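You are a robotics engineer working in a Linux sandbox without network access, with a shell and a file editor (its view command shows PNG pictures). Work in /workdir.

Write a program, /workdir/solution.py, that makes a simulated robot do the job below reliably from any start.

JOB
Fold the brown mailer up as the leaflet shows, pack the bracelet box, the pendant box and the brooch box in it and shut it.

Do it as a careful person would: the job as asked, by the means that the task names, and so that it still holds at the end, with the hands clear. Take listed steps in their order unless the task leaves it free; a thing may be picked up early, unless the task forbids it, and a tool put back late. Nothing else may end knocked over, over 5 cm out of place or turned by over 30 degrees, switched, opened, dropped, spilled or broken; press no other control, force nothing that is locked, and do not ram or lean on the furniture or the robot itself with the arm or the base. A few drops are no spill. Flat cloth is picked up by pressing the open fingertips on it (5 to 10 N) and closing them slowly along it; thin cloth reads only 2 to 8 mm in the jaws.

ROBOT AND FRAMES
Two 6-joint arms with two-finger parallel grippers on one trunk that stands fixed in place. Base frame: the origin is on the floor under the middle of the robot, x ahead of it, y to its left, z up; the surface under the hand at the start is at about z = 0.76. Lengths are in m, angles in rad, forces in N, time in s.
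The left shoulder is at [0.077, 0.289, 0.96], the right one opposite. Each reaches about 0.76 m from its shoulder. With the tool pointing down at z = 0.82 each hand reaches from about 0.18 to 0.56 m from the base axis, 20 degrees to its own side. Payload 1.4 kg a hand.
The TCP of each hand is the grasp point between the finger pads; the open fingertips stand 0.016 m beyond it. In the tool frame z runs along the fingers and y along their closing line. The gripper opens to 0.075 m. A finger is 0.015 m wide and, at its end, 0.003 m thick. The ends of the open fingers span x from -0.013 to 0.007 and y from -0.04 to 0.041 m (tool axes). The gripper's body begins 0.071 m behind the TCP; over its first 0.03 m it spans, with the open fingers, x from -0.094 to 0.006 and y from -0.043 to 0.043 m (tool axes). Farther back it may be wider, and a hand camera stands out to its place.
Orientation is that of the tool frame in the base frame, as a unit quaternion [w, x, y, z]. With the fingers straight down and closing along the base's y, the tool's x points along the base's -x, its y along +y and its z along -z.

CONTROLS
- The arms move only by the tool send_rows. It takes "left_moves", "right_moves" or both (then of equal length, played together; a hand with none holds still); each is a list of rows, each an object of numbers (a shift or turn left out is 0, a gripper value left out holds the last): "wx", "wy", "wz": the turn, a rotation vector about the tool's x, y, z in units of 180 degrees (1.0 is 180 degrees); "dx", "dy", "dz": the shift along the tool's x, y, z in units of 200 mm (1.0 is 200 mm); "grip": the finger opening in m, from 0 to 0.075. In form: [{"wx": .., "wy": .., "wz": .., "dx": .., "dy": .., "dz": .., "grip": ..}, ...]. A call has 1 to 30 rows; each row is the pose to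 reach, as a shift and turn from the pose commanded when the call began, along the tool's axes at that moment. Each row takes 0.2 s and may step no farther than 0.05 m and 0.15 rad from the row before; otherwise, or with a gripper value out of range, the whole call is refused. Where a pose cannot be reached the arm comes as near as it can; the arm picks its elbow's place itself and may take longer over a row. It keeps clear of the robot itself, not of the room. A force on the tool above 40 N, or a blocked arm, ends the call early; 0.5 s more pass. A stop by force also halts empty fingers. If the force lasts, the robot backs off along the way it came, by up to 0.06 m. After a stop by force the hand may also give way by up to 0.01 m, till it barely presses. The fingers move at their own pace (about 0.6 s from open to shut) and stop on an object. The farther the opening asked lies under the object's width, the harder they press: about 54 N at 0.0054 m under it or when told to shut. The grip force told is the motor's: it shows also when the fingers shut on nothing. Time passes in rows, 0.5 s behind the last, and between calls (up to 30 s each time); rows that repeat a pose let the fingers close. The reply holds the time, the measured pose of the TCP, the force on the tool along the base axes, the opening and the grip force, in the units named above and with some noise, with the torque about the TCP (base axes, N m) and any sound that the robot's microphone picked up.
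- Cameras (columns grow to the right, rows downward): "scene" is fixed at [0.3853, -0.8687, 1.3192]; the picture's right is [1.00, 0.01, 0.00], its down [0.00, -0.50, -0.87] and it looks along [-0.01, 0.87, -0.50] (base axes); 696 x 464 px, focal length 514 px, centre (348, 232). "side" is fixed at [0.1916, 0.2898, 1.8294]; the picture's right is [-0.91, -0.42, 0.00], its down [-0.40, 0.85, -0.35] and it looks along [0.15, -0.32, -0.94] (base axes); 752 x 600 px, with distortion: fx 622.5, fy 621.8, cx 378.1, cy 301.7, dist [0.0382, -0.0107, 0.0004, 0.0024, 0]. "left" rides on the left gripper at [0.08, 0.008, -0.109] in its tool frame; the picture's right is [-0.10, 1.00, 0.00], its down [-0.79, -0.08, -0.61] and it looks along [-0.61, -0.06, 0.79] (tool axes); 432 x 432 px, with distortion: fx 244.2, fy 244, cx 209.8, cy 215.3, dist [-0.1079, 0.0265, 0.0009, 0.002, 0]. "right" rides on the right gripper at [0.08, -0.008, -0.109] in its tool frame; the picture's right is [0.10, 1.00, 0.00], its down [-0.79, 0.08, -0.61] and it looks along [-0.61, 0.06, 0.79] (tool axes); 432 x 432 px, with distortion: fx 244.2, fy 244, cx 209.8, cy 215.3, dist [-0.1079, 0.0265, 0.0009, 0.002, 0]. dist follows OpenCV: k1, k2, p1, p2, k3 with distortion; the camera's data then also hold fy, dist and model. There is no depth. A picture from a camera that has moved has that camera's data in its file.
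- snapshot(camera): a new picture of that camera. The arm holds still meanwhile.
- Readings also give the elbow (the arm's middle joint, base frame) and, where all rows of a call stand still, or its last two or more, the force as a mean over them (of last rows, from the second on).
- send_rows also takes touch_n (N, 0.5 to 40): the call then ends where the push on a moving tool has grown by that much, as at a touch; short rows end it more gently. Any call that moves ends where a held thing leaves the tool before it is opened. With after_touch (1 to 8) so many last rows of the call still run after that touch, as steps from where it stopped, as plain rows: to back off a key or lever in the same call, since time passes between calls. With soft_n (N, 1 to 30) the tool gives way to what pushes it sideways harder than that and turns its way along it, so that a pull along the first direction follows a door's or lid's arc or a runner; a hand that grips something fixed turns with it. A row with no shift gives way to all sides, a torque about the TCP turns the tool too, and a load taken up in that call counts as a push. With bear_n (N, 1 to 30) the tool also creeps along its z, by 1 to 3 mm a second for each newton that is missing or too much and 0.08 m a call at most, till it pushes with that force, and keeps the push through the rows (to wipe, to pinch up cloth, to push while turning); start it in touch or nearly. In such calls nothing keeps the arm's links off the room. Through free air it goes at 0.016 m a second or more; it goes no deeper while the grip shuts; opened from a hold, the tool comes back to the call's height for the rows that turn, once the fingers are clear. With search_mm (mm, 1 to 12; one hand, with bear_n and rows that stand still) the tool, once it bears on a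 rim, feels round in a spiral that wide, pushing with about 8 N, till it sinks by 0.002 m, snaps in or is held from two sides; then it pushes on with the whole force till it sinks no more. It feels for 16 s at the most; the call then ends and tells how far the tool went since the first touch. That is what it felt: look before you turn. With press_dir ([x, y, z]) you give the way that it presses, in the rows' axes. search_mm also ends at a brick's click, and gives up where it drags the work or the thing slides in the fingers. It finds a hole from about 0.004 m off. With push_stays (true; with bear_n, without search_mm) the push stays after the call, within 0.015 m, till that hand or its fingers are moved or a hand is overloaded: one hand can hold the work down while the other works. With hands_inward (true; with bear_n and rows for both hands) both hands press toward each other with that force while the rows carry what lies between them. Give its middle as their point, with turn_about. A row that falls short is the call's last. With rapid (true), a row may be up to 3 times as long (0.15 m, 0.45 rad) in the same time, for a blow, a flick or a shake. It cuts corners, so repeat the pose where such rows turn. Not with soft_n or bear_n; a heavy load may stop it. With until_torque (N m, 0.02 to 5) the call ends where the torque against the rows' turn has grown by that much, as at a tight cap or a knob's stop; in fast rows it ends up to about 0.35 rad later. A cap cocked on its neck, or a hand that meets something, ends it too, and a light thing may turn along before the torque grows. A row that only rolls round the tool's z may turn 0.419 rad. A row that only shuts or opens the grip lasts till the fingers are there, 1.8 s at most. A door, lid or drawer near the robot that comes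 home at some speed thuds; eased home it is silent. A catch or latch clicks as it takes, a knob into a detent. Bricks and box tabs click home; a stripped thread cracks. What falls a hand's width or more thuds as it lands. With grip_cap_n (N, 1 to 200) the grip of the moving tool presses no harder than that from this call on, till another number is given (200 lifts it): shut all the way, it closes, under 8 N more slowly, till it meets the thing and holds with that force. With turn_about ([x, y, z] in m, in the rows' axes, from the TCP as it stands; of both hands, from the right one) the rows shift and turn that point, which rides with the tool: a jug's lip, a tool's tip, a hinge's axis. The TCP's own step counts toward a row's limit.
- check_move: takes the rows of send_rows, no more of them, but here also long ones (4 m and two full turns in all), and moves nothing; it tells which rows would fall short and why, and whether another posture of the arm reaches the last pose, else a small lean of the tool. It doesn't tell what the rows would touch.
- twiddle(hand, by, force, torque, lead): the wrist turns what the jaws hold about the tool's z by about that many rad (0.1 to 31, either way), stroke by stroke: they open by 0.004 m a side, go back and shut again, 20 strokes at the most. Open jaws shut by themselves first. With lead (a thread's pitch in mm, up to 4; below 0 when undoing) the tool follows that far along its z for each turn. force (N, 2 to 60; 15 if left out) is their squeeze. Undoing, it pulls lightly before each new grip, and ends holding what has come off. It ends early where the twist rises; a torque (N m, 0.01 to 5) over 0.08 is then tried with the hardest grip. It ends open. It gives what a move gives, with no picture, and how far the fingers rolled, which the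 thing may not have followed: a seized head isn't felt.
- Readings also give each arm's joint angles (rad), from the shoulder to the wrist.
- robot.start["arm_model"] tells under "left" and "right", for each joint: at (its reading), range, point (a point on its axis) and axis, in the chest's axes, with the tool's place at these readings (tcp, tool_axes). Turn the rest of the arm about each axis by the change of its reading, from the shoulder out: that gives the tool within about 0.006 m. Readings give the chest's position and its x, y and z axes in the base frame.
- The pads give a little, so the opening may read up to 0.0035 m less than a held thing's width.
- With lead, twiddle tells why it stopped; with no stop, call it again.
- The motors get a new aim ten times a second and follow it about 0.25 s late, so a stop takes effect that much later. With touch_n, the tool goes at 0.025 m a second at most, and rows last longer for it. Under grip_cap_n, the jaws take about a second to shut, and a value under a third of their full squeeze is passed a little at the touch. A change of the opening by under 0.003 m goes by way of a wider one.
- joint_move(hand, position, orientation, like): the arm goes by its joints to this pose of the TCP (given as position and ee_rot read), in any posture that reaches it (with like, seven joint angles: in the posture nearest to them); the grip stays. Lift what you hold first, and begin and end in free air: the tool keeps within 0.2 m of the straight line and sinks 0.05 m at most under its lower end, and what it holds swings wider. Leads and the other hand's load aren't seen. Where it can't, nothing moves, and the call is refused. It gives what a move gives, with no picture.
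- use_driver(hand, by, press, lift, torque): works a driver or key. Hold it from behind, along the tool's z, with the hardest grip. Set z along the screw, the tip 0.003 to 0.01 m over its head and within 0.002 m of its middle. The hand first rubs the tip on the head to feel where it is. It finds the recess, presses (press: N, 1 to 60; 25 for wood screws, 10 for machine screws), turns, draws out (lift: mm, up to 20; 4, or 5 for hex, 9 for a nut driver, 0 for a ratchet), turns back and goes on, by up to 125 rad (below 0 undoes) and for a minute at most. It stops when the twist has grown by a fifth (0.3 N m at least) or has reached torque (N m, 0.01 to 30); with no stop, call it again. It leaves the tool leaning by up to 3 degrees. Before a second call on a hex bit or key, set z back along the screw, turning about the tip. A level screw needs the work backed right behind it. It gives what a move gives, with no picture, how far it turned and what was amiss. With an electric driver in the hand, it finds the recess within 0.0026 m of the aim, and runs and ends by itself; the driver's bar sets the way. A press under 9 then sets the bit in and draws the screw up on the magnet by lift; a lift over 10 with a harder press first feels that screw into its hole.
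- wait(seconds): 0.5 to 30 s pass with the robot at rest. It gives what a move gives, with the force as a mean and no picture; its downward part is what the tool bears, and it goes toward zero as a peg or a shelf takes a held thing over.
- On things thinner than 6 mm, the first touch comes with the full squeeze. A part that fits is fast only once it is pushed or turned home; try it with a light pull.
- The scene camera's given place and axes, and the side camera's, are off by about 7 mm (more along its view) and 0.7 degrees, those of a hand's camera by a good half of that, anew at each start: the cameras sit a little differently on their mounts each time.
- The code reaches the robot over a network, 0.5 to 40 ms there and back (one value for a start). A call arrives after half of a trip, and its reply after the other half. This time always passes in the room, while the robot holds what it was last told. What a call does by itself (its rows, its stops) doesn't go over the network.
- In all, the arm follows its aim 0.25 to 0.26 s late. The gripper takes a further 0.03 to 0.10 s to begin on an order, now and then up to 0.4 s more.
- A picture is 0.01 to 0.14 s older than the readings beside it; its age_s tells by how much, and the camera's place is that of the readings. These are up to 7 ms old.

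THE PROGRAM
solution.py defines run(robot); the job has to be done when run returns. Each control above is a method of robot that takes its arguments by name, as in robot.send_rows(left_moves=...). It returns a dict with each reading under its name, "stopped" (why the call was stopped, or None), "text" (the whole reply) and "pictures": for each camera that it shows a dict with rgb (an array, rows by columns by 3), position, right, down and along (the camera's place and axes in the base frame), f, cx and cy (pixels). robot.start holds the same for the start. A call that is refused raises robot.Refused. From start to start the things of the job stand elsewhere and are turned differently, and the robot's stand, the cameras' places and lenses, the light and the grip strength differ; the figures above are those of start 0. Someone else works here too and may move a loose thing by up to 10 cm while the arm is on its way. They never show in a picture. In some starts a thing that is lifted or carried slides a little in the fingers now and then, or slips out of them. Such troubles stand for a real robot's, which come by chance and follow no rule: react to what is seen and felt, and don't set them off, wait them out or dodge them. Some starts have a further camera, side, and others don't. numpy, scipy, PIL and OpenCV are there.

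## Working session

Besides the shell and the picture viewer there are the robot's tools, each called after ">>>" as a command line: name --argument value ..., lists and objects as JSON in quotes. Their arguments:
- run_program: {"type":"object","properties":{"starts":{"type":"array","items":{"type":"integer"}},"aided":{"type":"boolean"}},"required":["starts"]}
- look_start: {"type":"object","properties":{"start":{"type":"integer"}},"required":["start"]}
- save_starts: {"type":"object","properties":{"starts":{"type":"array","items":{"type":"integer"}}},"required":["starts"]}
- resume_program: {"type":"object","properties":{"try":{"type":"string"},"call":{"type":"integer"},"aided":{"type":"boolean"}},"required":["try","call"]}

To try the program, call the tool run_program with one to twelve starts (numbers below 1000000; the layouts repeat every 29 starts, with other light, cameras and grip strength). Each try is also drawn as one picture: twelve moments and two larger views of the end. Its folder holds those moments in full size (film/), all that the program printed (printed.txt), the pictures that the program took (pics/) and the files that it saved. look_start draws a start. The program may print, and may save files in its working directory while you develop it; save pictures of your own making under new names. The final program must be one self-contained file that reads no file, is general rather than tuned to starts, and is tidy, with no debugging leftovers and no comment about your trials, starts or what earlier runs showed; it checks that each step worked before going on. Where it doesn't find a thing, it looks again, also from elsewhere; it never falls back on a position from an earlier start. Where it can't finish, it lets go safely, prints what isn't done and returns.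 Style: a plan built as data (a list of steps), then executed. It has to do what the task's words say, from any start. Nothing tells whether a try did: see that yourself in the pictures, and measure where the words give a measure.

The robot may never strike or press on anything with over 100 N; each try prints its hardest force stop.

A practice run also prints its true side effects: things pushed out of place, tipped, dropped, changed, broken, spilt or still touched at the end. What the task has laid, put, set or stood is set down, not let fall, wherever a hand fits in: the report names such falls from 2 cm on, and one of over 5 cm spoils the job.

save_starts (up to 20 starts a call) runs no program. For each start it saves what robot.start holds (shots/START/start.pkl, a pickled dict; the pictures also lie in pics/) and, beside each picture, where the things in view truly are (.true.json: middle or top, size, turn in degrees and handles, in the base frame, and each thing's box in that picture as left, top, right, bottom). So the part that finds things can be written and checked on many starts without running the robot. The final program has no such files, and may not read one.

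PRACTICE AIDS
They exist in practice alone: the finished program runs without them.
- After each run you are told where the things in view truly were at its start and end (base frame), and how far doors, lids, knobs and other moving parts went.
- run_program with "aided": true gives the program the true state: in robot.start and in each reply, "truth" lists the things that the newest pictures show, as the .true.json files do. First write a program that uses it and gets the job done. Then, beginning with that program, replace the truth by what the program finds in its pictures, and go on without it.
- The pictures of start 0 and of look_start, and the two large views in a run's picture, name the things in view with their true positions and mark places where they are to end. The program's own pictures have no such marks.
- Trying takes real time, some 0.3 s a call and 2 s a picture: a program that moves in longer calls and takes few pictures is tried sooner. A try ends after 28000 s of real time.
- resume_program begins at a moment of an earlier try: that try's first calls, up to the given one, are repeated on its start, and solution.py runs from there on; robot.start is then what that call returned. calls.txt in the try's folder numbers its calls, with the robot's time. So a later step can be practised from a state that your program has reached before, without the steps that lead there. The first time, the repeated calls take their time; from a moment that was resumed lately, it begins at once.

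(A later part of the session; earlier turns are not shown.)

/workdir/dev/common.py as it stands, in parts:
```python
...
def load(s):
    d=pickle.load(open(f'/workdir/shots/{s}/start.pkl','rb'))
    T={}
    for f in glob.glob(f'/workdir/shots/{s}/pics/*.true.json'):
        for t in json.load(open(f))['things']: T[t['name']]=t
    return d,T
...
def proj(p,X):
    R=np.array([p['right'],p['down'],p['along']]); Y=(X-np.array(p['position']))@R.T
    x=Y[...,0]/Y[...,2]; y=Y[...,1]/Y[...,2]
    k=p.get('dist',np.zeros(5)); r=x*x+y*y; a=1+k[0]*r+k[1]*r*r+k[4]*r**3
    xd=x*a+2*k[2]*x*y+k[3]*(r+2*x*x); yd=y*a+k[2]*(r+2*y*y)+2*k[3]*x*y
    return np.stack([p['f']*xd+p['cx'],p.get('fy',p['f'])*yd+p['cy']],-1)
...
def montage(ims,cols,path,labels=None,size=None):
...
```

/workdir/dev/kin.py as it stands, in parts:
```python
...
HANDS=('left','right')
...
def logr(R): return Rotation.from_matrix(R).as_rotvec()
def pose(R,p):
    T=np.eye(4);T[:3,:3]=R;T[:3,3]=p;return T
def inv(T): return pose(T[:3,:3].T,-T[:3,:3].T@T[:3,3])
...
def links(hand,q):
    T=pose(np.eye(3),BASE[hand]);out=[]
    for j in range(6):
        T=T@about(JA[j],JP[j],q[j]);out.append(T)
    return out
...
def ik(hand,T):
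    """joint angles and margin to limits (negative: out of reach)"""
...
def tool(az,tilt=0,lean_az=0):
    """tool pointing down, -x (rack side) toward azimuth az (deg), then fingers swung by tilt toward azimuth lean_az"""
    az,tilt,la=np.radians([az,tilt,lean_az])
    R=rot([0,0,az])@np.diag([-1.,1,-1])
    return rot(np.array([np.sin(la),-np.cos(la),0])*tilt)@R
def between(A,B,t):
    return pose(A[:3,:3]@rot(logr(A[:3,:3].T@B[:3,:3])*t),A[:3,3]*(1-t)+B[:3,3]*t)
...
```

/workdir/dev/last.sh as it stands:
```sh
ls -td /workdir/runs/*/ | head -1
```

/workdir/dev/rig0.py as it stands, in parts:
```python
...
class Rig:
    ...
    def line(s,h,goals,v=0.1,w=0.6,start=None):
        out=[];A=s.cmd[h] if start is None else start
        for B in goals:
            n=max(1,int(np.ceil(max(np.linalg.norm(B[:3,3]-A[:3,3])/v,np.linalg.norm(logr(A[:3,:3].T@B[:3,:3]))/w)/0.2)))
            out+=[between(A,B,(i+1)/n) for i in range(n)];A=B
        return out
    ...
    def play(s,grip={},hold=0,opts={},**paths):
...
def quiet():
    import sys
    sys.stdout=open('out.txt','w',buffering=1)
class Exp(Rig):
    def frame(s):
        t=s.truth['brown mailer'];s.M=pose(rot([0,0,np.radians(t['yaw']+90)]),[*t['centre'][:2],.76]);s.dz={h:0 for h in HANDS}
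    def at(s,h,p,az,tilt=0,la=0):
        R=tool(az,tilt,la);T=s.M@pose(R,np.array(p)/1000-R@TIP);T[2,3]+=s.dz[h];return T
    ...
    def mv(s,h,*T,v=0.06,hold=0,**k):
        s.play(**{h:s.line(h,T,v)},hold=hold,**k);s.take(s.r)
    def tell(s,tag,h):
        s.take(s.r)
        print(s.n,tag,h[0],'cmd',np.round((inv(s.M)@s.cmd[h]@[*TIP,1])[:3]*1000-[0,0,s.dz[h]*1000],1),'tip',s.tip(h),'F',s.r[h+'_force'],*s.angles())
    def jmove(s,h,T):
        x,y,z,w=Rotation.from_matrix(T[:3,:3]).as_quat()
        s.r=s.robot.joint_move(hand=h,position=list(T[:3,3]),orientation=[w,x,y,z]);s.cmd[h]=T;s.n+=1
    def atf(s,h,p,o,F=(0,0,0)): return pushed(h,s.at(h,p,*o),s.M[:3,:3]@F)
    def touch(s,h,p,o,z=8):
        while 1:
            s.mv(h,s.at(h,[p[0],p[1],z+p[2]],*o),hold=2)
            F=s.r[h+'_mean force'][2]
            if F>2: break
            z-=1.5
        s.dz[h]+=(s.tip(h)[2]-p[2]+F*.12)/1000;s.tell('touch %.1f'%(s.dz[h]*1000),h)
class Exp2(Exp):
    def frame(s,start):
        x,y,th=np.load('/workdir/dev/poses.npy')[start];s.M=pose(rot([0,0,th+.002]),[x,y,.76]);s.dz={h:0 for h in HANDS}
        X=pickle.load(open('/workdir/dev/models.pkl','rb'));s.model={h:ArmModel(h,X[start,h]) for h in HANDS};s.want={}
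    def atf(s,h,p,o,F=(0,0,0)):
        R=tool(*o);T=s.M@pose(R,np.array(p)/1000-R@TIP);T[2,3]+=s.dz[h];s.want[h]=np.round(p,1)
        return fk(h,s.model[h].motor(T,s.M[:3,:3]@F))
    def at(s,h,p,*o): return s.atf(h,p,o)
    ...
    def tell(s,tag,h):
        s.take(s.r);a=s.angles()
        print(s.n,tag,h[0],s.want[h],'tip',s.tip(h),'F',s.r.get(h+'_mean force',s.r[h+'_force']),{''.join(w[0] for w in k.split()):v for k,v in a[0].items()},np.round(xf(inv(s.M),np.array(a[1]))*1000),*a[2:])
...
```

```bash
cd /workdir/dev; cat flat0.py; cat > maps.py <<'E'
from common import *
P=np.load('poses.npy')
ims=[]
for s in range(29):
    d,T=load(s);p=d['pictures']['side']
    xs=np.arange(1.0,0.08,-.0035);ys=np.arange(.72,-.55,-.0035)
    X=np.stack([*np.meshgrid(xs,ys,indexing='ij'),np.full((len(xs),len(ys)),.76)],-1)
    uv=proj(p,X).astype('f');im=cv2.remap(p['rgb'],uv[...,0],uv[...,1],cv2.INTER_LINEAR)
    f=lambda x,y:(int((.72-y)/.0035),int((1-x)/.0035))
    for x in (.165,.4,.6,.8): cv2.line(im,f(x,.72),f(x,.68),(255,0,0),1)
    cv2.line(im,f(.165,.45),f(.165,-.45),(255,0,0),1);cv2.line(im,f(.1,0),f(.9,0),(0,255,0),1)
    ims.append(im)
montage(ims[:15],5,'a.png',[f'{s} {P[s][0]:.2f} {P[s][1]:.2f} {np.degrees(P[s][2]):.0f}' for s in range(15)])
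montage(ims[15:],5,'b.png',[f'{s} {P[s][0]:.2f} {P[s][1]:.2f} {np.degrees(P[s][2]):.0f}' for s in range(15,29)])
E
python3 maps.py
```

```text
from common import *; from kin import *
from scipy.optimize import least_squares
half=[(-127.5,0),(-130.4,7),(-137.3,10),(-137.3,105),(-135.8,105),(-133.5,141),(-120,166.5),(-72,166.5),(-68,166.5),(-67.7,179.3),(-64,179.3),(-64,186.1),(-60.7,254.5),(60.7,254.5),(64,186.1),(64,179.3),(67.7,179.3),(68,166.5),(72,166.5),(120,166.5),(133.5,141),(135.8,105),(137.2,105),(137.2,96.5),(140,96.5),(146,116),(158,133),(175,147),(196,158.5),(239,158.5),(260,96.5),(267,96.5),(267,92),(311,92),(321,89),(328,82),(331,72),(331,0)]
def samples(half,step=4):
    P=np.array(half+[(x,-y) for x,y in half[-2:0:-1]],float);pts=[];nor=[]
    for a,b in zip(P,np.roll(P,-1,0)):
        l=np.linalg.norm(b-a)
        if l<6: continue
        n=int(l/step);d=(b-a)/l
        for t in (np.arange(n)+.5)/n: pts.append(a+(b-a)*t);nor.append([-d[1],d[0]])
    return np.c_[np.array(pts)/1000,np.full(len(pts),.0028)],np.c_[nor,np.zeros(len(pts))]
PTS,NOR=samples(half)
def campose(p): 
    u,_,v=np.linalg.svd(np.array([p['right'],p['down'],p['along']]).T);return pose(u@v,p['position'])
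def withpose(p,C): return {**p,'right':C[:3,0],'down':C[:3,1],'along':C[:3,2],'position':C[:3,3]}
def xf(T,P): return P@T[:3,:3].T+T[:3,3]
def delta(x): return pose(rot(x[:3]),x[3:6])
def fitcam(p,M,C=None):
    rgb=cv2.GaussianBlur(p['rgb'].astype('f4'),(0,0),0.7)
    b=(rgb[...,0]-rgb[...,2]);ch=np.log((rgb[...,0]+15)/(rgb[...,2]+15));lum=rgb.mean(2)
    dark=cv2.dilate(cv2.erode((lum<62).astype('u1'),np.ones((5,5))),np.ones((11,11))).astype('f4')
    C=campose(p) if C is None else C;C0=C
    X=xf(M,PTS);X2=xf(M,PTS+NOR*.001);X3=xf(M,PTS+np.cross(NOR,[0,0,.001]))
    for W in (30,24,18,12,8,5,3,3):
        q=withpose(p,C);Y=xf(inv(C),X);uv=proj(q,X);t=proj(q,X3)-uv;n=np.c_[-t[:,1],t[:,0]];n/=np.linalg.norm(n,axis=1)[:,None];n*=np.sign((n*(proj(q,X2)-uv)).sum(1))[:,None]
        ok=(Y[:,2]>.03)&(np.abs(Y[:,:2]).max(1)<1.2*Y[:,2])&(uv>3).all(1)&(uv<np.array(ch.shape[::-1])-4).all(1)
        s=np.arange(-W-2,W+2.1,.5);G=(uv[:,None]+n[:,None]*s[None,:,None]).astype('f4')
        g=lambda im:cv2.remap(im,G[...,0],G[...,1],cv2.INTER_LINEAR,borderMode=cv2.BORDER_REPLICATE)
        v=g(ch);sc=(v[:,1:-7]-v[:,7:-1])*(g(dark)[:,4:-4]<.5);s=s[4:-4]
        k=(np.minimum(sc,.45)+.05*sc-.15*np.abs(s)/W).argmax(1);i=np.arange(len(k));ok&=sc[i,k]>.2
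        v=g(b);gr=np.maximum(v[:,3:-5]-v[:,5:-3],0)**2*(np.abs(s[None]-s[k][:,None])<2.1);off=(gr*s).sum(1)/(gr.sum(1)+1e-9)
        tgt=uv+n*off[:,None]
        def res(x):
            Cn=C@delta(x);D=inv(C0)@Cn
            return np.r_[((proj(withpose(p,Cn),X[ok])-tgt[ok])*n[ok]).sum(1),logr(D[:3,:3])*W,D[:3,3]*W*W]
        r=least_squares(res,np.zeros(6),loss='cauchy',f_scale=W/6,x_scale=[1,1,1,.3,.3,.3]);C=C@delta(r.x)
    e=r.fun[:-6];inl=np.abs(e)<1.2
    return C,dict(X=PTS[ok][inl],uv=tgt[ok][inl],n=n[ok][inl],rms=e[inl].std(),N=inl.sum(),tot=ok.sum(),idx=np.where(ok)[0],e=e)
def mpose(s):
    x,y,th=np.load('poses.npy')[s%29];return pose(rot([0,0,th+.002]),[x,y,.76])
if __name__=='__main__':
    out={};acc=0;wt=0
    U,V=np.meshgrid(np.arange(-150,345,0.25),np.arange(265,-265.1,-0.25));Pg=np.dstack([U/1000,V/1000,U*0+.0028]).astype('f4')
    for s in (3,5,10):
        M=mpose(s);out[s]=[]
        for e in pickle.load(open(f'../runs/005_start{s}/log.pkl','rb')):
            if e['cam'] not in HANDS: continue
            C,o=fitcam(e['pic'],M);out[s].append((e,C,o))
        print(s,[(int(o['N']),int(o['tot'])) for e,C,o in out[s]],np.mean([o['rms'] for e,C,o in out[s]]))
    pickle.dump(out,open('cal.pkl','wb'))
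    for e,C,o in out[3]+out[10]:
        if o['N']<150: continue
        M=mpose(3 if any(e is x[0] for x in out[3]) else 10)
        X=xf(M,Pg[::4,::4]);Y=xf(inv(C),X);uv=proj(withpose(e['pic'],C),X).astype('f4');w=((Y[...,2]>.03)&(np.abs(Y[...,:2]).max(2)<1.2*Y[...,2]))/np.linalg.norm(Y,axis=2)**6
        up=lambda a:cv2.warpAffine(a.astype('f4'),np.array([[4.,0,0],[0,4,0]]),U.shape[::-1])
        uv=up(uv);im=cv2.remap(e['pic']['rgb'],uv[...,0],uv[...,1],cv2.INTER_CUBIC).astype('f4')
        w=up(w)*cv2.remap(cv2.erode(cv2.dilate((e['pic']['rgb'].mean(2)>70).astype('f4'),np.ones((5,5))),np.ones((11,11))),uv[...,0],uv[...,1],1)
        acc=acc+im*w[...,None];wt=wt+w
    acc=acc+acc[::-1];wt=wt+wt[::-1];im=np.ascontiguousarray((acc/(wt[...,None]+1e-9)).astype('u1')[:1080,:,::-1]);cv2.imwrite('avg.png',im)
    cv2.polylines(im,[np.array([((x+150)*4,(265-y)*4) for x,y in half]).round().astype('i4')],False,(0,0,255));cv2.imwrite('../tmp/a.png',im)
```

View /workdir/tmp/a.png

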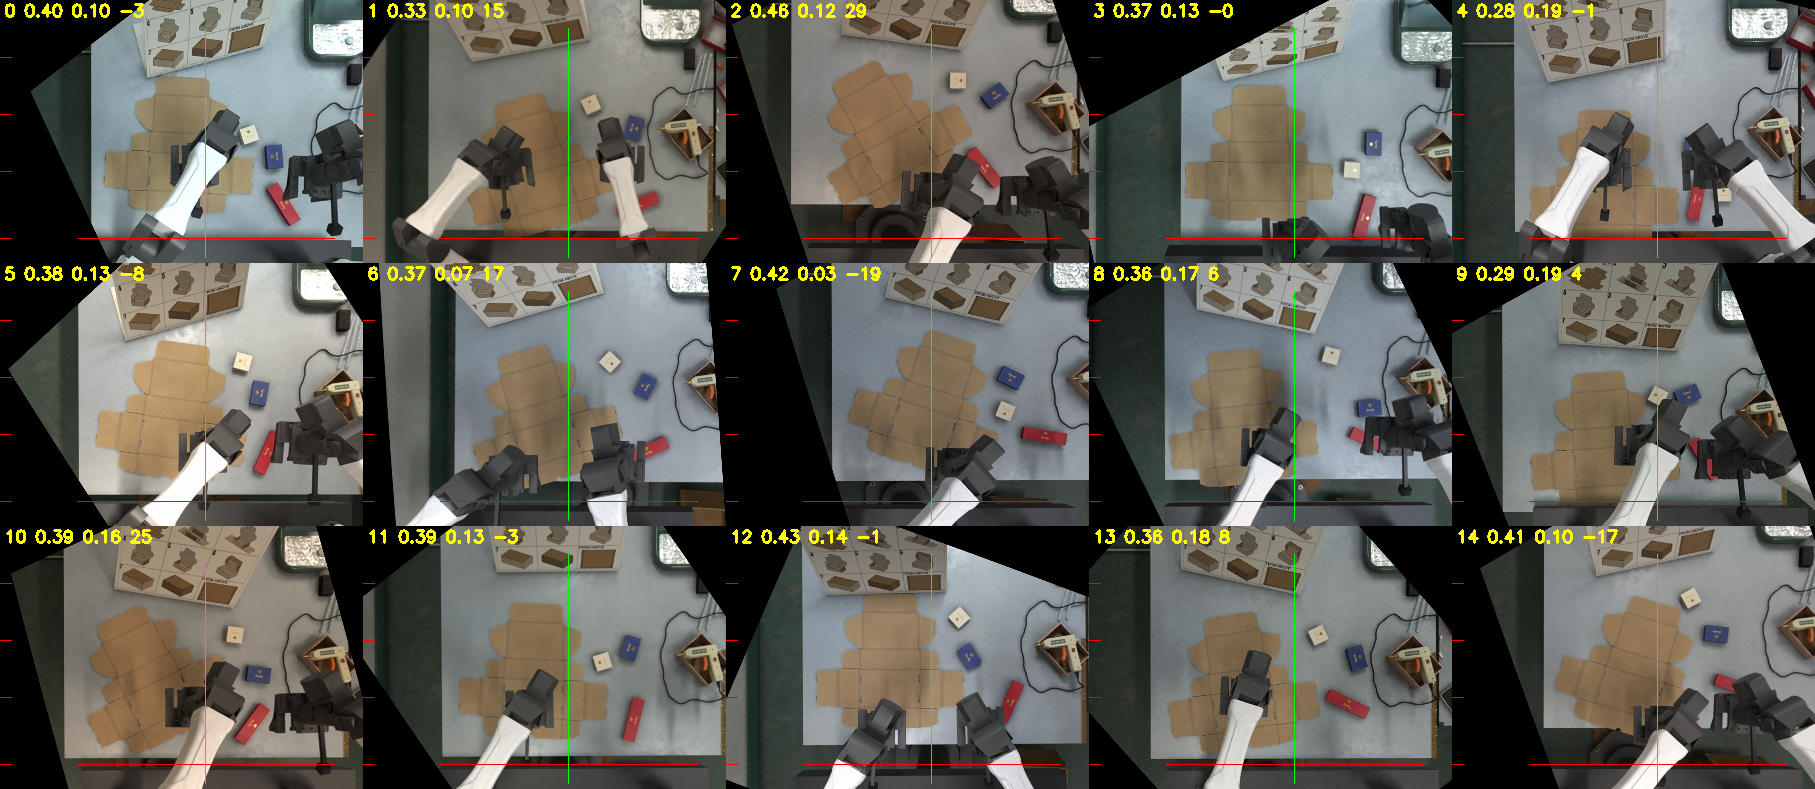

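View /workdir/tmp/b.png

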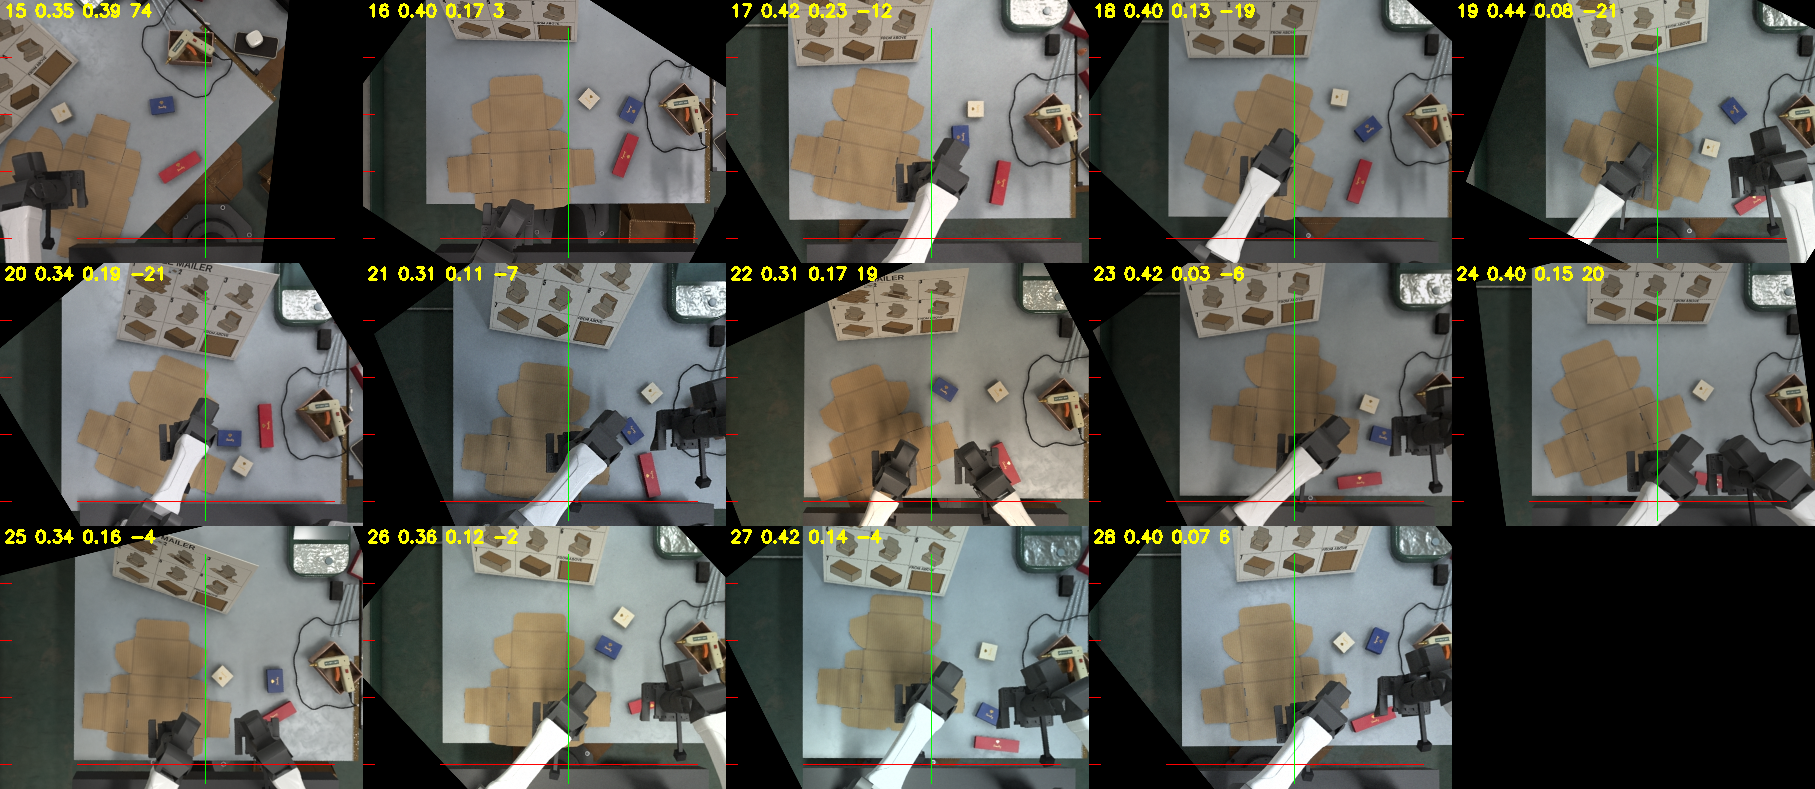

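```bash
cd /workdir; cat > solution.py <<'E'
import sys; sys.path.insert(0,'/workdir/dev')
from rig0 import *
def run(robot):
    quiet();g=Exp2(robot);g.frame(5);L,R=HANDS
    g.play(grip={L:0,R:0})
    g.jmove(L,pose(tool(0),[.38,.25,.95]));g.jmove(R,pose(tool(0),[.38,-.25,.95]))
    rng=np.random.default_rng(0);out=[]
    def row(h,T,op):
        D=inv(g.cmd[h])@T;return dict(zip(('wx','wy','wz','dx','dy','dz','grip'),map(float,[*logr(D[:3,:3])/np.pi,*D[:3,3]/.2,op])))
    def ok(h,P): return all(ik(h,between(A,B,t))[1]>.03 for A,B in zip(P,P[1:]) for t in np.linspace(0,1,8))
    def sample(h,p,d):
        for k in range(300):
            Rr=tool(rng.uniform(-170,170),rng.uniform(0,70),rng.uniform(-180,180))
            P=[g.cmd[h],pose(Rr,p+d),pose(Rr,p)]
            if ok(h,P): return P[1:]
    for i in range(500):
        c=np.array([rng.uniform(.3,.48),rng.uniform(-.08,.08),.82])
        P={h:sample(h,c+rng.uniform(-1,1,3)*[.07,0,.05],np.array([0,s*.25,0.0])) for h,s in ((L,1),(R,-1))}
        if None in P.values(): continue
        try: t=robot.check_move(**{h+'_moves':[row(h,T,0) for T in P[h]] for h in P})['text']
        except robot.Refused as e: t=str(e)
        out.append((P,t))
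    for i in range(200):
        P={R:sample(R,np.array([rng.uniform(.16,.22),rng.uniform(-.12,.02),rng.uniform(.78,.9)]),np.array([.2,0,0.0]))}
        if None in P.values(): continue
        try: t=robot.check_move(**{h+'_moves':[row(h,T,0) for T in P[h]] for h in P})['text']
        except robot.Refused as e: t=str(e)
        out.append((P,t))
    pickle.dump(out,open('/workdir/dev/chk.pkl','wb'))
    for o in out[:6]+out[-4:]: print(o[1])
    oL=(0,10,0)
    g.jmove(L,g.at(L,[40,0,80],*oL));g.touch(L,[40,0,2.8],oL,5)
    for y in (0,-10,-20,-30,-40,-50,-30,-10,0,20,40,60,80,100):
        g.mv(L,g.atf(L,[40,y,2.8],oL,[0,0,-14]),hold=2);g.tell('drag',L)
    g.mv(L,g.at(L,[40,80,80],*oL))
    g.jmove(R,g.at(R,[120,-180,80],*oL));g.touch(R,[120,-180,0],oL,5)
    for y in (0,10,20,30,40,50,60,70):
        g.mv(R,g.atf(R,[120-y,-180-y*.5,0],oL,[0,0,-8]),hold=2);g.tell('rub',R)
    g.mv(R,g.at(R,[60,-210,80],*oL))
E
```

```text
(no output)
```

>>> run_program --starts '[5]' --aided true

```text
start 5: the program ran to its end; ended at 64 s after 741 calls; force stops 0; side effects: none; picture: runs/018_start5/film.png
truly, at the start (base frame, m): brown mailer middle [0.383, 0.129, 0.761], turned -98.0 degrees; bracelet box middle [0.332, -0.202, 0.769], turned 156.0 degrees; brown mailer inside top [0.387, 0.128, 0.763], turned -98.0 degrees; pendant box middle [0.534, -0.173, 0.769], turned -10.0 degrees; brooch box middle [0.64, -0.115, 0.769], turned -15.0 degrees; brown mailer right front ear middle [0.264, 0.009, 0.761], turned to -0.0 degrees (shut 90.0, open 0.0); brown mailer front wall middle [0.282, 0.143, 0.761], turned to 0.0 degrees (shut 90.0, open 0.0); brown mailer right outer wall middle [0.363, -0.014, 0.761], turned to 0.0 degrees (shut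 90.0, open 0.0); brown mailer right wall top middle [0.357, -0.052, 0.761], turned to 0.0 degrees (shut 90.0, open 0.0); brown mailer right inner wall middle [0.352, -0.09, 0.761], turned to 0.0 degrees (shut 90.0, open 0.0); brown mailer left front ear middle [0.302, 0.277, 0.761], turned to -0.0 degrees (shut 90.0, open 0.0); brown mailer right back ear middle [0.464, -0.019, 0.761], turned to 0.0 degrees (shut 90.0, open 0.0); brown mailer back wall middle [0.484, 0.115, 0.761], turned to -0.0 degrees (shut 90.0, open 0.0); brown mailer left outer wall middle [0.403, 0.272, 0.761], turned to 0.0 degrees (shut 90.0, open 0.0); brown mailer left wall top middle [0.408, 0.31, 0.761], turned to 0.0 degrees (shut 90.0, open 0.0); brown mailer left back ear middle [0.501, 0.249, 0.761], turned to 0.0 degrees (shut 90.0, open 0.0)
truly, at the end (base frame, m): brown mailer middle [0.389, 0.187, 0.761], turned -99.0 degrees; bracelet box middle [0.332, -0.202, 0.769], turned 156.0 degrees; brown mailer inside top [0.393, 0.187, 0.763], turned -99.0 degrees; pendant box middle [0.534, -0.173, 0.769], turned -10.0 degrees; brooch box middle [0.64, -0.115, 0.769], turned -15.0 degrees; brown mailer back wall middle [0.49, 0.172, 0.762], turned to 0.0 degrees (shut 90.0, open 0.0); brown mailer right inner wall middle [0.355, -0.031, 0.762], turned to 0.0 degrees (shut 90.0, open 0.0); brown mailer right wall top middle [0.361, 0.007, 0.762], turned to -0.0 degrees (shut 90.0, open 0.0); brown mailer left outer wall middle [0.412, 0.33, 0.762], turned to 0.0 degrees (shut 90.0, open 0.0); brown mailer left back ear middle [0.51, 0.305, 0.762], turned to 0.1 degrees (shut 90.0, open 0.0); brown mailer right back ear middle [0.468, 0.038, 0.762], turned to 0.1 degrees (shut 90.0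, open 0.0); brown mailer right outer wall middle [0.367, 0.045, 0.762], turned to 0.0 degrees (shut 90.0, open 0.0); brown mailer front wall middle [0.289, 0.203, 0.762], turned to 0.2 degrees (shut 90.0, open 0.0); brown mailer left wall top middle [0.418, 0.368, 0.762], turned to -0.0 degrees (shut 90.0, open 0.0); brown mailer lid middle [0.589, 0.156, 0.762], turned to -0.0 degrees (shut 90.0, open 0.0); brown mailer left front ear middle [0.311, 0.336, 0.762], turned to 0.1 degrees (shut 90.0, open 0.0)
truly, parts that move: brown mailer right front ear turns from 90 (shut) to 0 (open) degrees: -0 at the start, -0 to -0 on the way, 0 at the end; brown mailer front wall turns from 90 (shut) to 0 (open) degrees: 0 at the start, 0 to 0.2 on the way, 0.2 at the end; brown mailer right outer wall turns from 90 (shut) to 0 (open) degrees: 0 at the start, 0 to 0.6 on the way, 0 at the end; brown mailer right wall top turns from 90 (shut) to 0 (open) degrees: 0 at the start, 0 to 0 on the way, -0 at the end; brown mailer right inner wall turns from 90 (shut) to 0 (open) degrees: 0 at the start, 0 to 0 on the way, 0 at the end; brown mailer left front ear turns from 90 (shut) to 0 (open) degrees: -0 at the start, -0 to 0.1 on the way, 0.1 at the end; brown mailer right back ear turns from 90 (shut) to 0 (open) degrees: 0 at the start, 0 to 0.1 on the way, 0.1 at the end; brown mailer back wall turns from 90 (shut) to 0 (open) degrees: -0 at the start, -0 to -0 on the way, 0 at the end
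```

```bash
cd /workdir/dev; cat $(sh last.sh)out.txt
```

```text
every row is in reach
left hand would fall short: row 2 (row 2: the arm would meet the other arm; short by 0.032 m and 0.0 rad; another posture of the arm reaches the last pose)
right hand would fall short: row 2 (row 2: the arm would meet the other arm; short by 0.031 m and 0.0 rad; another posture of the arm reaches the last pose)
every row is in reach
every row is in reach
every row is in reach
left hand would fall short: row 2 (row 2: the arm would meet the other arm; short by 0.071 m and 0.0 rad; another posture of the arm reaches the last pose)
right hand would fall short: row 2 (row 2: the arm would meet the other arm; short by 0.072 m and 0.0 rad; another posture of the arm reaches the last pose)
right hand would fall short: row 2 (row 2: the arm would meet the robot's body; short by 0.037 m and 0.0 rad; no clear posture reaches the last pose from here)
right hand would fall short: row 2 (row 2: the arm would meet the robot's body; short by 0.044 m and 0.0 rad; no clear posture reaches the last pose from here)
every row is in reach
right hand would fall short: row 2 (row 2: the arm would meet the robot's body; short by 0.059 m and 0.0 rad; no clear posture reaches the last pose from here; it does with the tool turned by [-0.105, 0.506, -0.035] rad about the base axes)
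10 touch 0.8 l [40.   0.   0.3] tip [39.7 -0.4  2.1] F [0.47, -0.52, 5.58] {} [0. 0. 1.] -98.0 0
11 drag l [40.   0.   2.8] tip [38.9 -0.1  0.7] F [0.05, -0.22, 13.81] {} [0. 0. 1.] -98.0 0
12 drag l [ 40.  -10.    2.8] tip [38.2 -3.   0.4] F [0.41, 2.36, 14.04] {} [0. 0. 1.] -98.0 0
13 drag l [ 40.  -20.    2.8] tip [38.1 -4.1  0.3] F [1.03, 4.36, 16.2] {} [0. 0. 1.] -98.0 0
14 drag l [ 40.  -30.    2.8] tip [37.7 -5.2  0.3] F [1.74, 6.22, 15.19] {} [0. 0. 1.] -98.0 0
15 drag l [ 40.  -40.    2.8] tip [37.5 -7.7  0. ] F [2.31, 7.4, 18.46] {} [-1. -1.  1.] -98.0 0
16 drag l [ 40.  -50.    2.8] tip [ 36.8 -16.4   0.3] F [1.54, 6.27, 15.5] {'row': 0.6} [-1. -7.  1.] -98.0 0
17 drag l [ 40.  -30.    2.8] tip [ 36.5 -14.2   0.6] F [1.85, 2.09, 16.94] {'row': 0.6} [-1. -7.  1.] -98.0 0
18 drag l [ 40.  -10.    2.8] tip [ 38.  -10.1   0.4] F [0.85, -0.93, 16.07] {'row': 0.6} [-1. -7.  1.] -98.0 0
19 drag l [40.   0.   2.8] tip [38.1 -9.   0.4] F [0.35, -2.97, 16.01] {'row': 0.6} [-1. -7.  1.] -98.0 0
20 drag l [40.  20.   2.8] tip [38.3 -1.8  0.3] F [-0.16, -5.8, 13.02] {} [-1. -3.  1.] -98.0 0
21 drag l [40.  40.   2.8] tip [39.  14.1  0.4] F [-0.29, -6.15, 13.69] {} [-1.  8.  1.] -98.0 0
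22 drag l [40.  60.   2.8] tip [39.3 36.2  0.7] F [0.03, -5.72, 12.61] {} [-0. 24.  1.] -98.0 0
23 drag l [40.  80.   2.8] tip [40.  55.2  0.4] F [-0.2, -5.7, 13.13] {} [-0. 38.  1.] -99.0 0
24 drag l [ 40.  100.    2.8] tip [39.2 78.1  0.9] F [-0.29, -5.1, 12.29] {} [-0. 56.  1.] -99.0 0
32 touch 0.3 r [ 120.  -180.    -2.5] tip [ 119.  -179.1   -0.6] F [0.78, 0.3, 5.03] {} [-2. 58.  1.] -99.0 0
33 rub r [ 120. -180.    0.] tip [ 118.3 -179.5   -1.9] F [-0.01, 0.01, 11.59] {} [-2. 58.  1.] -99.0 0
34 rub r [ 110. -185.    0.] tip [ 117.2 -179.7   -1.6] F [2.21, 1.05, 9.25] {} [-2. 58.  1.] -99.0 0
35 rub r [ 100. -190.    0.] tip [ 115.3 -180.3   -1.1] F [3.65, 1.71, 6.96] {} [-2. 58.  1.] -99.0 0
36 rub r [  90. -195.    0.] tip [ 112.4 -182.    -0.9] F [4.95, 1.84, 4.77] {} [-2. 58.  1.] -99.0 0
37 rub r [  80. -200.    0.] tip [ 103.7 -186.4   -0.7] F [5.02, 1.43, 5.44] {} [-2. 58.  1.] -99.0 0
38 rub r [  70. -205.    0.] tip [  93.5 -192.2   -0.7] F [5.09, 1.36, 4.72] {} [-2. 58.  1.] -99.0 0
39 rub r [  60. -210.    0.] tip [  84.5 -197.3   -0.6] F [4.74, 1.63, 4.24] {} [-2. 58.  1.] -99.0 0
40 rub r [  50. -215.    0.] tip [  79.5 -199.6   -0.6] F [5.73, 1.87, 4.86] {} [-2. 58.  1.] -99.0 0
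```

```bash
cd /workdir/dev; cat > fitcol.py <<'E'
from common import *; from kin import *
import re
from scipy.optimize import least_squares
D=pickle.load(open('chk.pkl','rb'))
B=[];F=[];PB=[];ds=[]
for P,t in D:
    if 'row 1' in t: continue
    m=re.findall(r"(left|right) hand would fall short: row 2 \(row 2: the arm would meet (the other arm|the robot's body); short by ([\d.]+)",t)
    if len(P)==2:
        if t.startswith('every'): F.append([P[h][1] for h in HANDS])
        elif len(m)==2 and all(x[1]=='the other arm' for x in m): B.append([between(P[h][1],P[h][0],float(d)/.25) for h,_,d in m]);ds.append(float(m[0][2]))
    elif m and 'body' in m[0][1]: PB.append(between(P['right'][1],P['right'][0],float(m[0][2])/.2))
print(len(D),len(B),len(F),len(PB),sorted(ds)[:60])
def frames(S): return np.array([[[T@(TCP0 if j==5 else np.eye(4)) for j,T in enumerate(links(h,ik(h,T)[0]))] for h,T in zip(HANDS,s)] for s in S])
FB,FF=frames(B),frames(F)
C=[(5,[0,0,12],[-5,0,-30],4),(5,[-8,0,-30],[-8,0,-70],14),(5,[-15,0,-30],[-50,0,-70],14),(5,[-5,-35,-82],[-5,35,-82],11),(5,[-83,-35,-82],[-83,35,-82],11),(5,[-44,0,-110],[-44,0,-170],32),(5,[80,0,-110],[0,0,-120],12),(3,[265,0,324],[330,0,384],32),(2,[20,0,324],[265,0,324],32)]
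li=[c[0] for c in C];x0=np.array([[*c[1],*c[2],c[3]] for c in C],float)
t=np.linspace(0,1,9)[:,None]
def pts(Fr,x):
    P=(x[:,None,:3]*(1-t)+x[:,None,3:6]*t)/1000
    T=Fr[...,li,:,:];return (np.einsum('...cab,ckb->...cka',T[...,:3,:3],P)+T[...,None,:3,3])*1000
def dist(Fr,x,arg=False):
    P=pts(Fr,x).reshape(len(Fr),2,-1,3);r=np.repeat(x[:,6],9)
    d=np.sqrt(np.maximum((P[:,0]**2).sum(2)[:,:,None]+(P[:,1]**2).sum(2)[:,None]-2*P[:,0]@P[:,1].transpose(0,2,1),0))-r[:,None]-r
    d=d.reshape(len(d),-1)
    return (np.array(np.unravel_index(d.argmin(1),(len(r),len(r)))).T//9,d.min(1)) if arg else d.min(1)
a,d=dist(FB,x0,True);a.sort(1)
for k in sorted(set(map(tuple,a))):
    s=(a==k).all(1);print(np.array(k),s.sum(),np.percentile(d[s],[0,25,50,75,100]).round())
a,d=dist(FF,x0,True);o=np.argsort(d)[:25];print('free',[(int(d[i]),*map(int,a[i])) for i in o])
FP=np.array([[T@(TCP0 if j==5 else np.eye(4)) for j,T in enumerate(links('right',ik('right',T)[0]))] for T in PB])
P=pts(FP,x0);dd=(np.hypot(np.maximum(P[...,0]-165,0),np.maximum(np.abs(P[...,2]-832)-23,0))-x0[:,6,None]).min(2)
for k in range(len(C)):
    s=dd.argmin(1)==k
    if s.any(): print('plate',k,s.sum(),np.percentile(dd.min(1)[s],[0,25,50,75,100]).round())
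E
python3 fitcol.py
```

```text
700 284 188 78 [0.011, 0.011, 0.011, 0.011, 0.011, 0.011, 0.011, 0.011, 0.011, 0.011, 0.011, 0.011, 0.011, 0.012, 0.012, 0.012, 0.014, 0.015, 0.016, 0.016, 0.017, 0.018, 0.018, 0.018, 0.019, 0.019, 0.02, 0.02, 0.02, 0.02, 0.02, 0.021, 0.021, 0.021, 0.022, 0.022, 0.022, 0.022, 0.022, 0.022, 0.022, 0.022, 0.023, 0.023, 0.023, 0.024, 0.024, 0.025, 0.027, 0.028, 0.029, 0.029, 0.029, 0.03, 0.03, 0.031, 0.031, 0.031, 0.031, 0.031]
[0 0] 1 [15. 15. 15. 15. 15.]
[0 2] 1 [12. 12. 12. 12. 12.]
[0 3] 2 [-2. -2. -1. -1. -1.]
[0 4] 3 [-12.  -8.  -4.   3.   9.]
[0 7] 1 [13. 13. 13. 13. 13.]
[1 3] 1 [5. 5. 5. 5. 5.]
[1 4] 4 [-17. -14. -11.  -8.  -3.]
[1 6] 6 [-20. -19. -11.  -6.   2.]
[2 3] 3 [-21. -14.  -7.  -2.   4.]
[2 4] 8 [-18. -15.  -6.   3.   4.]
[2 6] 3 [-17. -16. -16.  -8.  -1.]
[3 3] 5 [-12.  -7.  -1.   2.  14.]
[3 4] 20 [-18. -14.  -0.   3.  14.]
[3 5] 3 [-6. -2.  2.  3.  4.]
[3 6] 2 [-16.  -9.  -2.   5.  12.]
[3 7] 10 [-2.  3. 11. 13. 21.]
[4 4] 9 [-12.  -5.   2.   5.  15.]
[4 5] 15 [-39. -15.  -8.   1.  20.]
[4 6] 13 [-18. -10.  -5.   1.  23.]
[4 7] 25 [-12.   1.  12.  16.  24.]
[5 6] 26 [-27. -16.  -8.  -1.  18.]
[5 7] 17 [-7. -0.  4. 13. 23.]
[6 6] 7 [-12.  -7.  -5.   4.  23.]
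[6 7] 33 [-15.  -7.   2.  12.  24.]
[7 7] 63 [-5.  4. 10. 15. 34.]
[7 8] 3 [14. 14. 14. 17. 19.]
free [(-60, 8, 8), (-55, 8, 7), (-53, 8, 8), (-53, 7, 8), (-51, 5, 5), (-50, 5, 5), (-49, 5, 7), (-45, 8, 7), (-42, 8, 8), (-38, 6, 5), (-38, 8, 8), (-37, 3, 5), (-35, 5, 6), (-35, 5, 5), (-33, 6, 5), (-31, 5, 2), (-29, 7, 7), (-29, 5, 3), (-27, 8, 8), (-26, 6, 7), (-25, 6, 5), (-25, 2, 1), (-24, 5, 6), (-22, 5, 6), (-21, 4, 6)]
plate 0 5 [2. 3. 4. 4. 4.]
plate 1 8 [ 2.  5.  6. 11. 12.]
plate 2 9 [ 1.  5.  7.  9. 18.]
plate 3 13 [-8. -5.  3.  6. 11.]
plate 4 12 [-9. -4. -0. 11. 20.]
plate 5 6 [-5. -2. -2.  3. 10.]
plate 6 24 [-2.  7. 12. 14. 18.]
plate 7 1 [14. 14. 14. 14. 14.]
```

```bash
cd /workdir/dev; cat mkcal.py tips.py; python3 -c "
import pickle,numpy as np
np.set_printoptions(precision=4,suppress=True,linewidth=200)
for k,v in pickle.load(open('models.pkl','rb')).items(): print(k,v)
L=pickle.load(open('../runs/005_start5/log.pkl','rb'));print({k:(v if k!='rgb' else 0) for k,v in L[3]['pic'].items()})
"; head -c 600 ../runs/017_start5/calls.txt
```

```text
from tips import *
from kin import *
res_={}
for s in out:
  for h in HANDS:
    D=[d for d in out[s] if d[0]['cam']==h];mount,Q,G=prep(h,D);Wt=[info(*d,mpose(s)) for d in D]
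    P=np.array([[.0057,sg*.0389,.014] for sg in(-1,1)]);p0=D[0][0]['pic']
    U=np.array([np.median([findtip(e['pic'],proj(withpose(p0,mount),X)) for e,C,_ in D if e['r'][h+'_opening']>.07],0) for X in P])
    mean=np.r_[0,.012,0,0,0,0,[0]*6,0,-.024,0,0,0,-.003,0,.0008,.0004,.008,.008,0];sig=np.r_[.01,.012,.01,.05,.03,.05,[.005]*3,[.004]*3,.004,.01,0,.015,.005,.004,0,.0003,.0005,.004,.004,0]
    def res(u):
        m=ArmModel(h,mean+u*sig);r=[];Cm=mount@delta(m.x[6:12])
        for q,W,(e,C,o) in zip(Q,Wt,D):
            E=inv(C)@m.true(q)@Cm;r.append(W@np.r_[cv2.Rodrigues(E[:3,:3])[0].ravel(),E[:3,3]])
        return np.r_[np.concatenate(r),(proj(withpose(p0,Cm),P)-U).ravel(),u*.25]
    r=least_squares(res,np.zeros(24),max_nfev=6);res_[s,h]=mean+r.x*sig;print(s,h,(res_[s,h]*1000).round(1),np.sqrt(r.cost*2/22))
pickle.dump(res_,open('models.pkl','wb'))
from calfit2 import *
def findtip(p,uv):
    u,v=np.round(uv).astype(int);a=cv2.resize(p['rgb'][v-26:v+30,u-24:u+24].mean(2).astype('f4'),None,fx=4,fy=4,interpolation=cv2.INTER_CUBIC)
    lo,hi=np.percentile(a,2),np.percentile(a,60)
    m=cv2.morphologyEx((a<(lo+hi)/2).astype('u1'),cv2.MORPH_OPEN,cv2.getStructuringElement(cv2.MORPH_ELLIPSE,(11,11)))
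    n,l,st,_=cv2.connectedComponentsWithStats(m);ys,xs=np.nonzero(l==1+st[1:,4].argmax())
    return np.array([(xs[ys<ys.min()+10].mean()+.5)/4-.5+u-24,(ys.min())/4-.5+v-26])
MM={(3,'left'):[-8.8,0.2,-0.6,3.4,4.1,1.7],(5,'left'):[6.9,-4.6,-3.4,0.9,0.5,-1.9],(10,'left'):[-1.7,3.2,2.5,2.4,0.9,-5.4],(3,'right'):[-0.8,-1.2,-1.4,-0.8,0.3,-1.7],(5,'right'):[-0.3,-2.9,-1.7,3.,-0.3,3.],(10,'right'):[6.5,3.5,2.6,-0.6,-6.3,6.2]}
if __name__=='__main__':
 for h in HANDS:
  for s in out:
    D=[d for d in out[s] if d[0]['cam']==h];mount,Q,G=prep(h,D);Cm=mount@delta(np.array(MM[s,h])/1000);o=[]
    for sg in (-1,1):
        obs=[]
        for op in (.075,.04):
            U=np.array([findtip(e['pic'],proj(withpose(e['pic'],mount),np.array([.002,sg*(op/2+.001),.016]))) for e,C,_ in D if abs(e['r'][h+'_opening']-op)<.002])
            opm=np.mean([e['r'][h+'_opening'] for e,C,_ in D if abs(e['r'][h+'_opening']-op)<.002])
            C=Cm.copy();C[1,3]-=sg*opm/2;obs.append((withpose(D[0][0]['pic'],C),np.median(U,0)))
            if op>.05: o+=[np.median(U,0).round(1),np.median(np.abs(U-np.median(U,0)),0).round(2)]
        o.append((tri(obs)*1000).round(1))
    print(s,h,*o)
  print(mount)
 acc={h:[] for h in HANDS}
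 for s in list(range(29))+[29,44,58,100,257,1003,5004,77777,123456,900001]:
    d,T=load(s)
    for h in HANDS:
        p=d['pictures'][h];m=inv(read_pose(h,d))@campose(p);q=withpose(p,m)
        U=[findtip(p,proj(q,np.array([.002,sg*.0385,.016]))) for sg in (-1,1)]
        acc[h].append(onz(q,U,.016).ravel()*1000)
 for h in HANDS: print(np.median(acc[h],0),np.mean(acc[h],0),np.std(acc[h],0))
(3, 'left') [ 0.0062  0.013   0.0047  0.0378 -0.0195 -0.0216 -0.0083  0.001  -0.001   0.0033  0.0043  0.0015 -0.0003 -0.0295  0.      0.0104  0.0016 -0.0044  0.      0.0009  0.0004  0.0107  0.016   0.    ]
(3, 'right') [ 0.0012  0.0016 -0.0051  0.0013 -0.0123 -0.0577  0.0011 -0.0008 -0.0033 -0.0009  0.0014 -0.0021 -0.0034 -0.0151  0.     -0.0014  0.0045 -0.0022  0.      0.0006  0.0006  0.005   0.0129  0.    ]
(5, 'left') [ 0.0052  0.01   -0.0005  0.0033 -0.0185  0.026   0.0072  0.0013 -0.006  -0.0011  0.0005 -0.0018 -0.0012 -0.0254  0.      0.0019 -0.0012 -0.0032  0.      0.0009  0.0006  0.0111  0.016   0.    ]
(5, 'right') [ 0.0044  0.014  -0.0079 -0.0677 -0.0132  0.0569  0.0008 -0.004  -0.0011  0.0033 -0.0004  0.0037 -0.0022 -0.0313  0.     -0.0193 -0.0005 -0.0025  0.      0.001   0.0005  0.0047  0.0151  0.    ]
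(10, 'left') [-0.0037  0.0125  0.0062  0.0613  0.0121  0.0175 -0.002   0.0093 -0.0022  0.0005  0.0005 -0.0065 -0.0004 -0.0254  0.      0.0166 -0.0023 -0.0047  0.      0.0007  0.0003  0.0116  0.0173  0.    ]
(10, 'right') [-0.0044  0.0055  0.0028 -0.0147  0.0003 -0.0257  0.0078  0.0027  0.0031 -0.0006 -0.0064  0.0069  0.0024 -0.0163  0.     -0.0038  0.0036 -0.001   0.      0.0008  0.0004  0.0052  0.0142  0.    ]
{'position': array([ 0.4075, -0.8207,  1.2524]), 'right': array([ 0.996 , -0.0888,  0.    ]), 'down': array([-0.0385, -0.4317, -0.9012]), 'along': array([ 0.08  ,  0.8976, -0.4334]), 'f': 637.4, 'cx': 348.0, 'cy': 232.0, 'age_s': 0.092, 'rgb': 0}
1 1.1 s send_rows
2 2.3 s joint_move
3 5.0 s send_rows
4 5.9 s joint_move
5 6.8 s send_rows
6 8.8 s send_rows
7 9.9 s send_rows
8 11.0 s send_rows
9 12.1 s send_rows
10 13.2 s send_rows
11 14.3 s send_rows
12 15.8 s send_rows
13 17.3 s send_rows
14 17.4 s snapshot
15 20.3 s send_rows
16 20.3 s snapshot
17 21.6 s send_rows
18 22.9 s send_rows
19 25.2 s send_rows
20 27.7 s send_rows
21 30.4 s send_rows
22 33.0 s send_rows
23 35.7 s send_rows
24 38.2 s send_rows
25 43.7 s wait
26 46.5 s send_rows
27 49.0 s send_rows
28 69.5 s wait
29 72.2 s send_rows
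30 92.7 s wait
31 95.2 s send_rows
32 98.0 s s
```

```bash
cd /workdir/dev; python3 -c "
from common import *
montage([load(s)[0]['pictures']['scene']['rgb'] for s in (0,1,20,15)],2,'a.png')
import collections
A=collections.defaultdict(list)
for s in range(29):
    if s==15: continue
    for k,t in load(s)[1].items():
        if 'mailer' not in k: A[k].append([*(t.get('centre') or t.get('top')),*t['size']])
for k,v in A.items(): print(k,len(v),np.min(v,0),np.max(v,0)[:3])
"
```

```text
Traceback (most recent call last):
  File "<string>", line 9, in <module>
    if 'mailer' not in k: A[k].append([*(t.get('centre') or t.get('top')),*t['size']])
                                                                           ~^^^^^^^^
KeyError: 'size'
```

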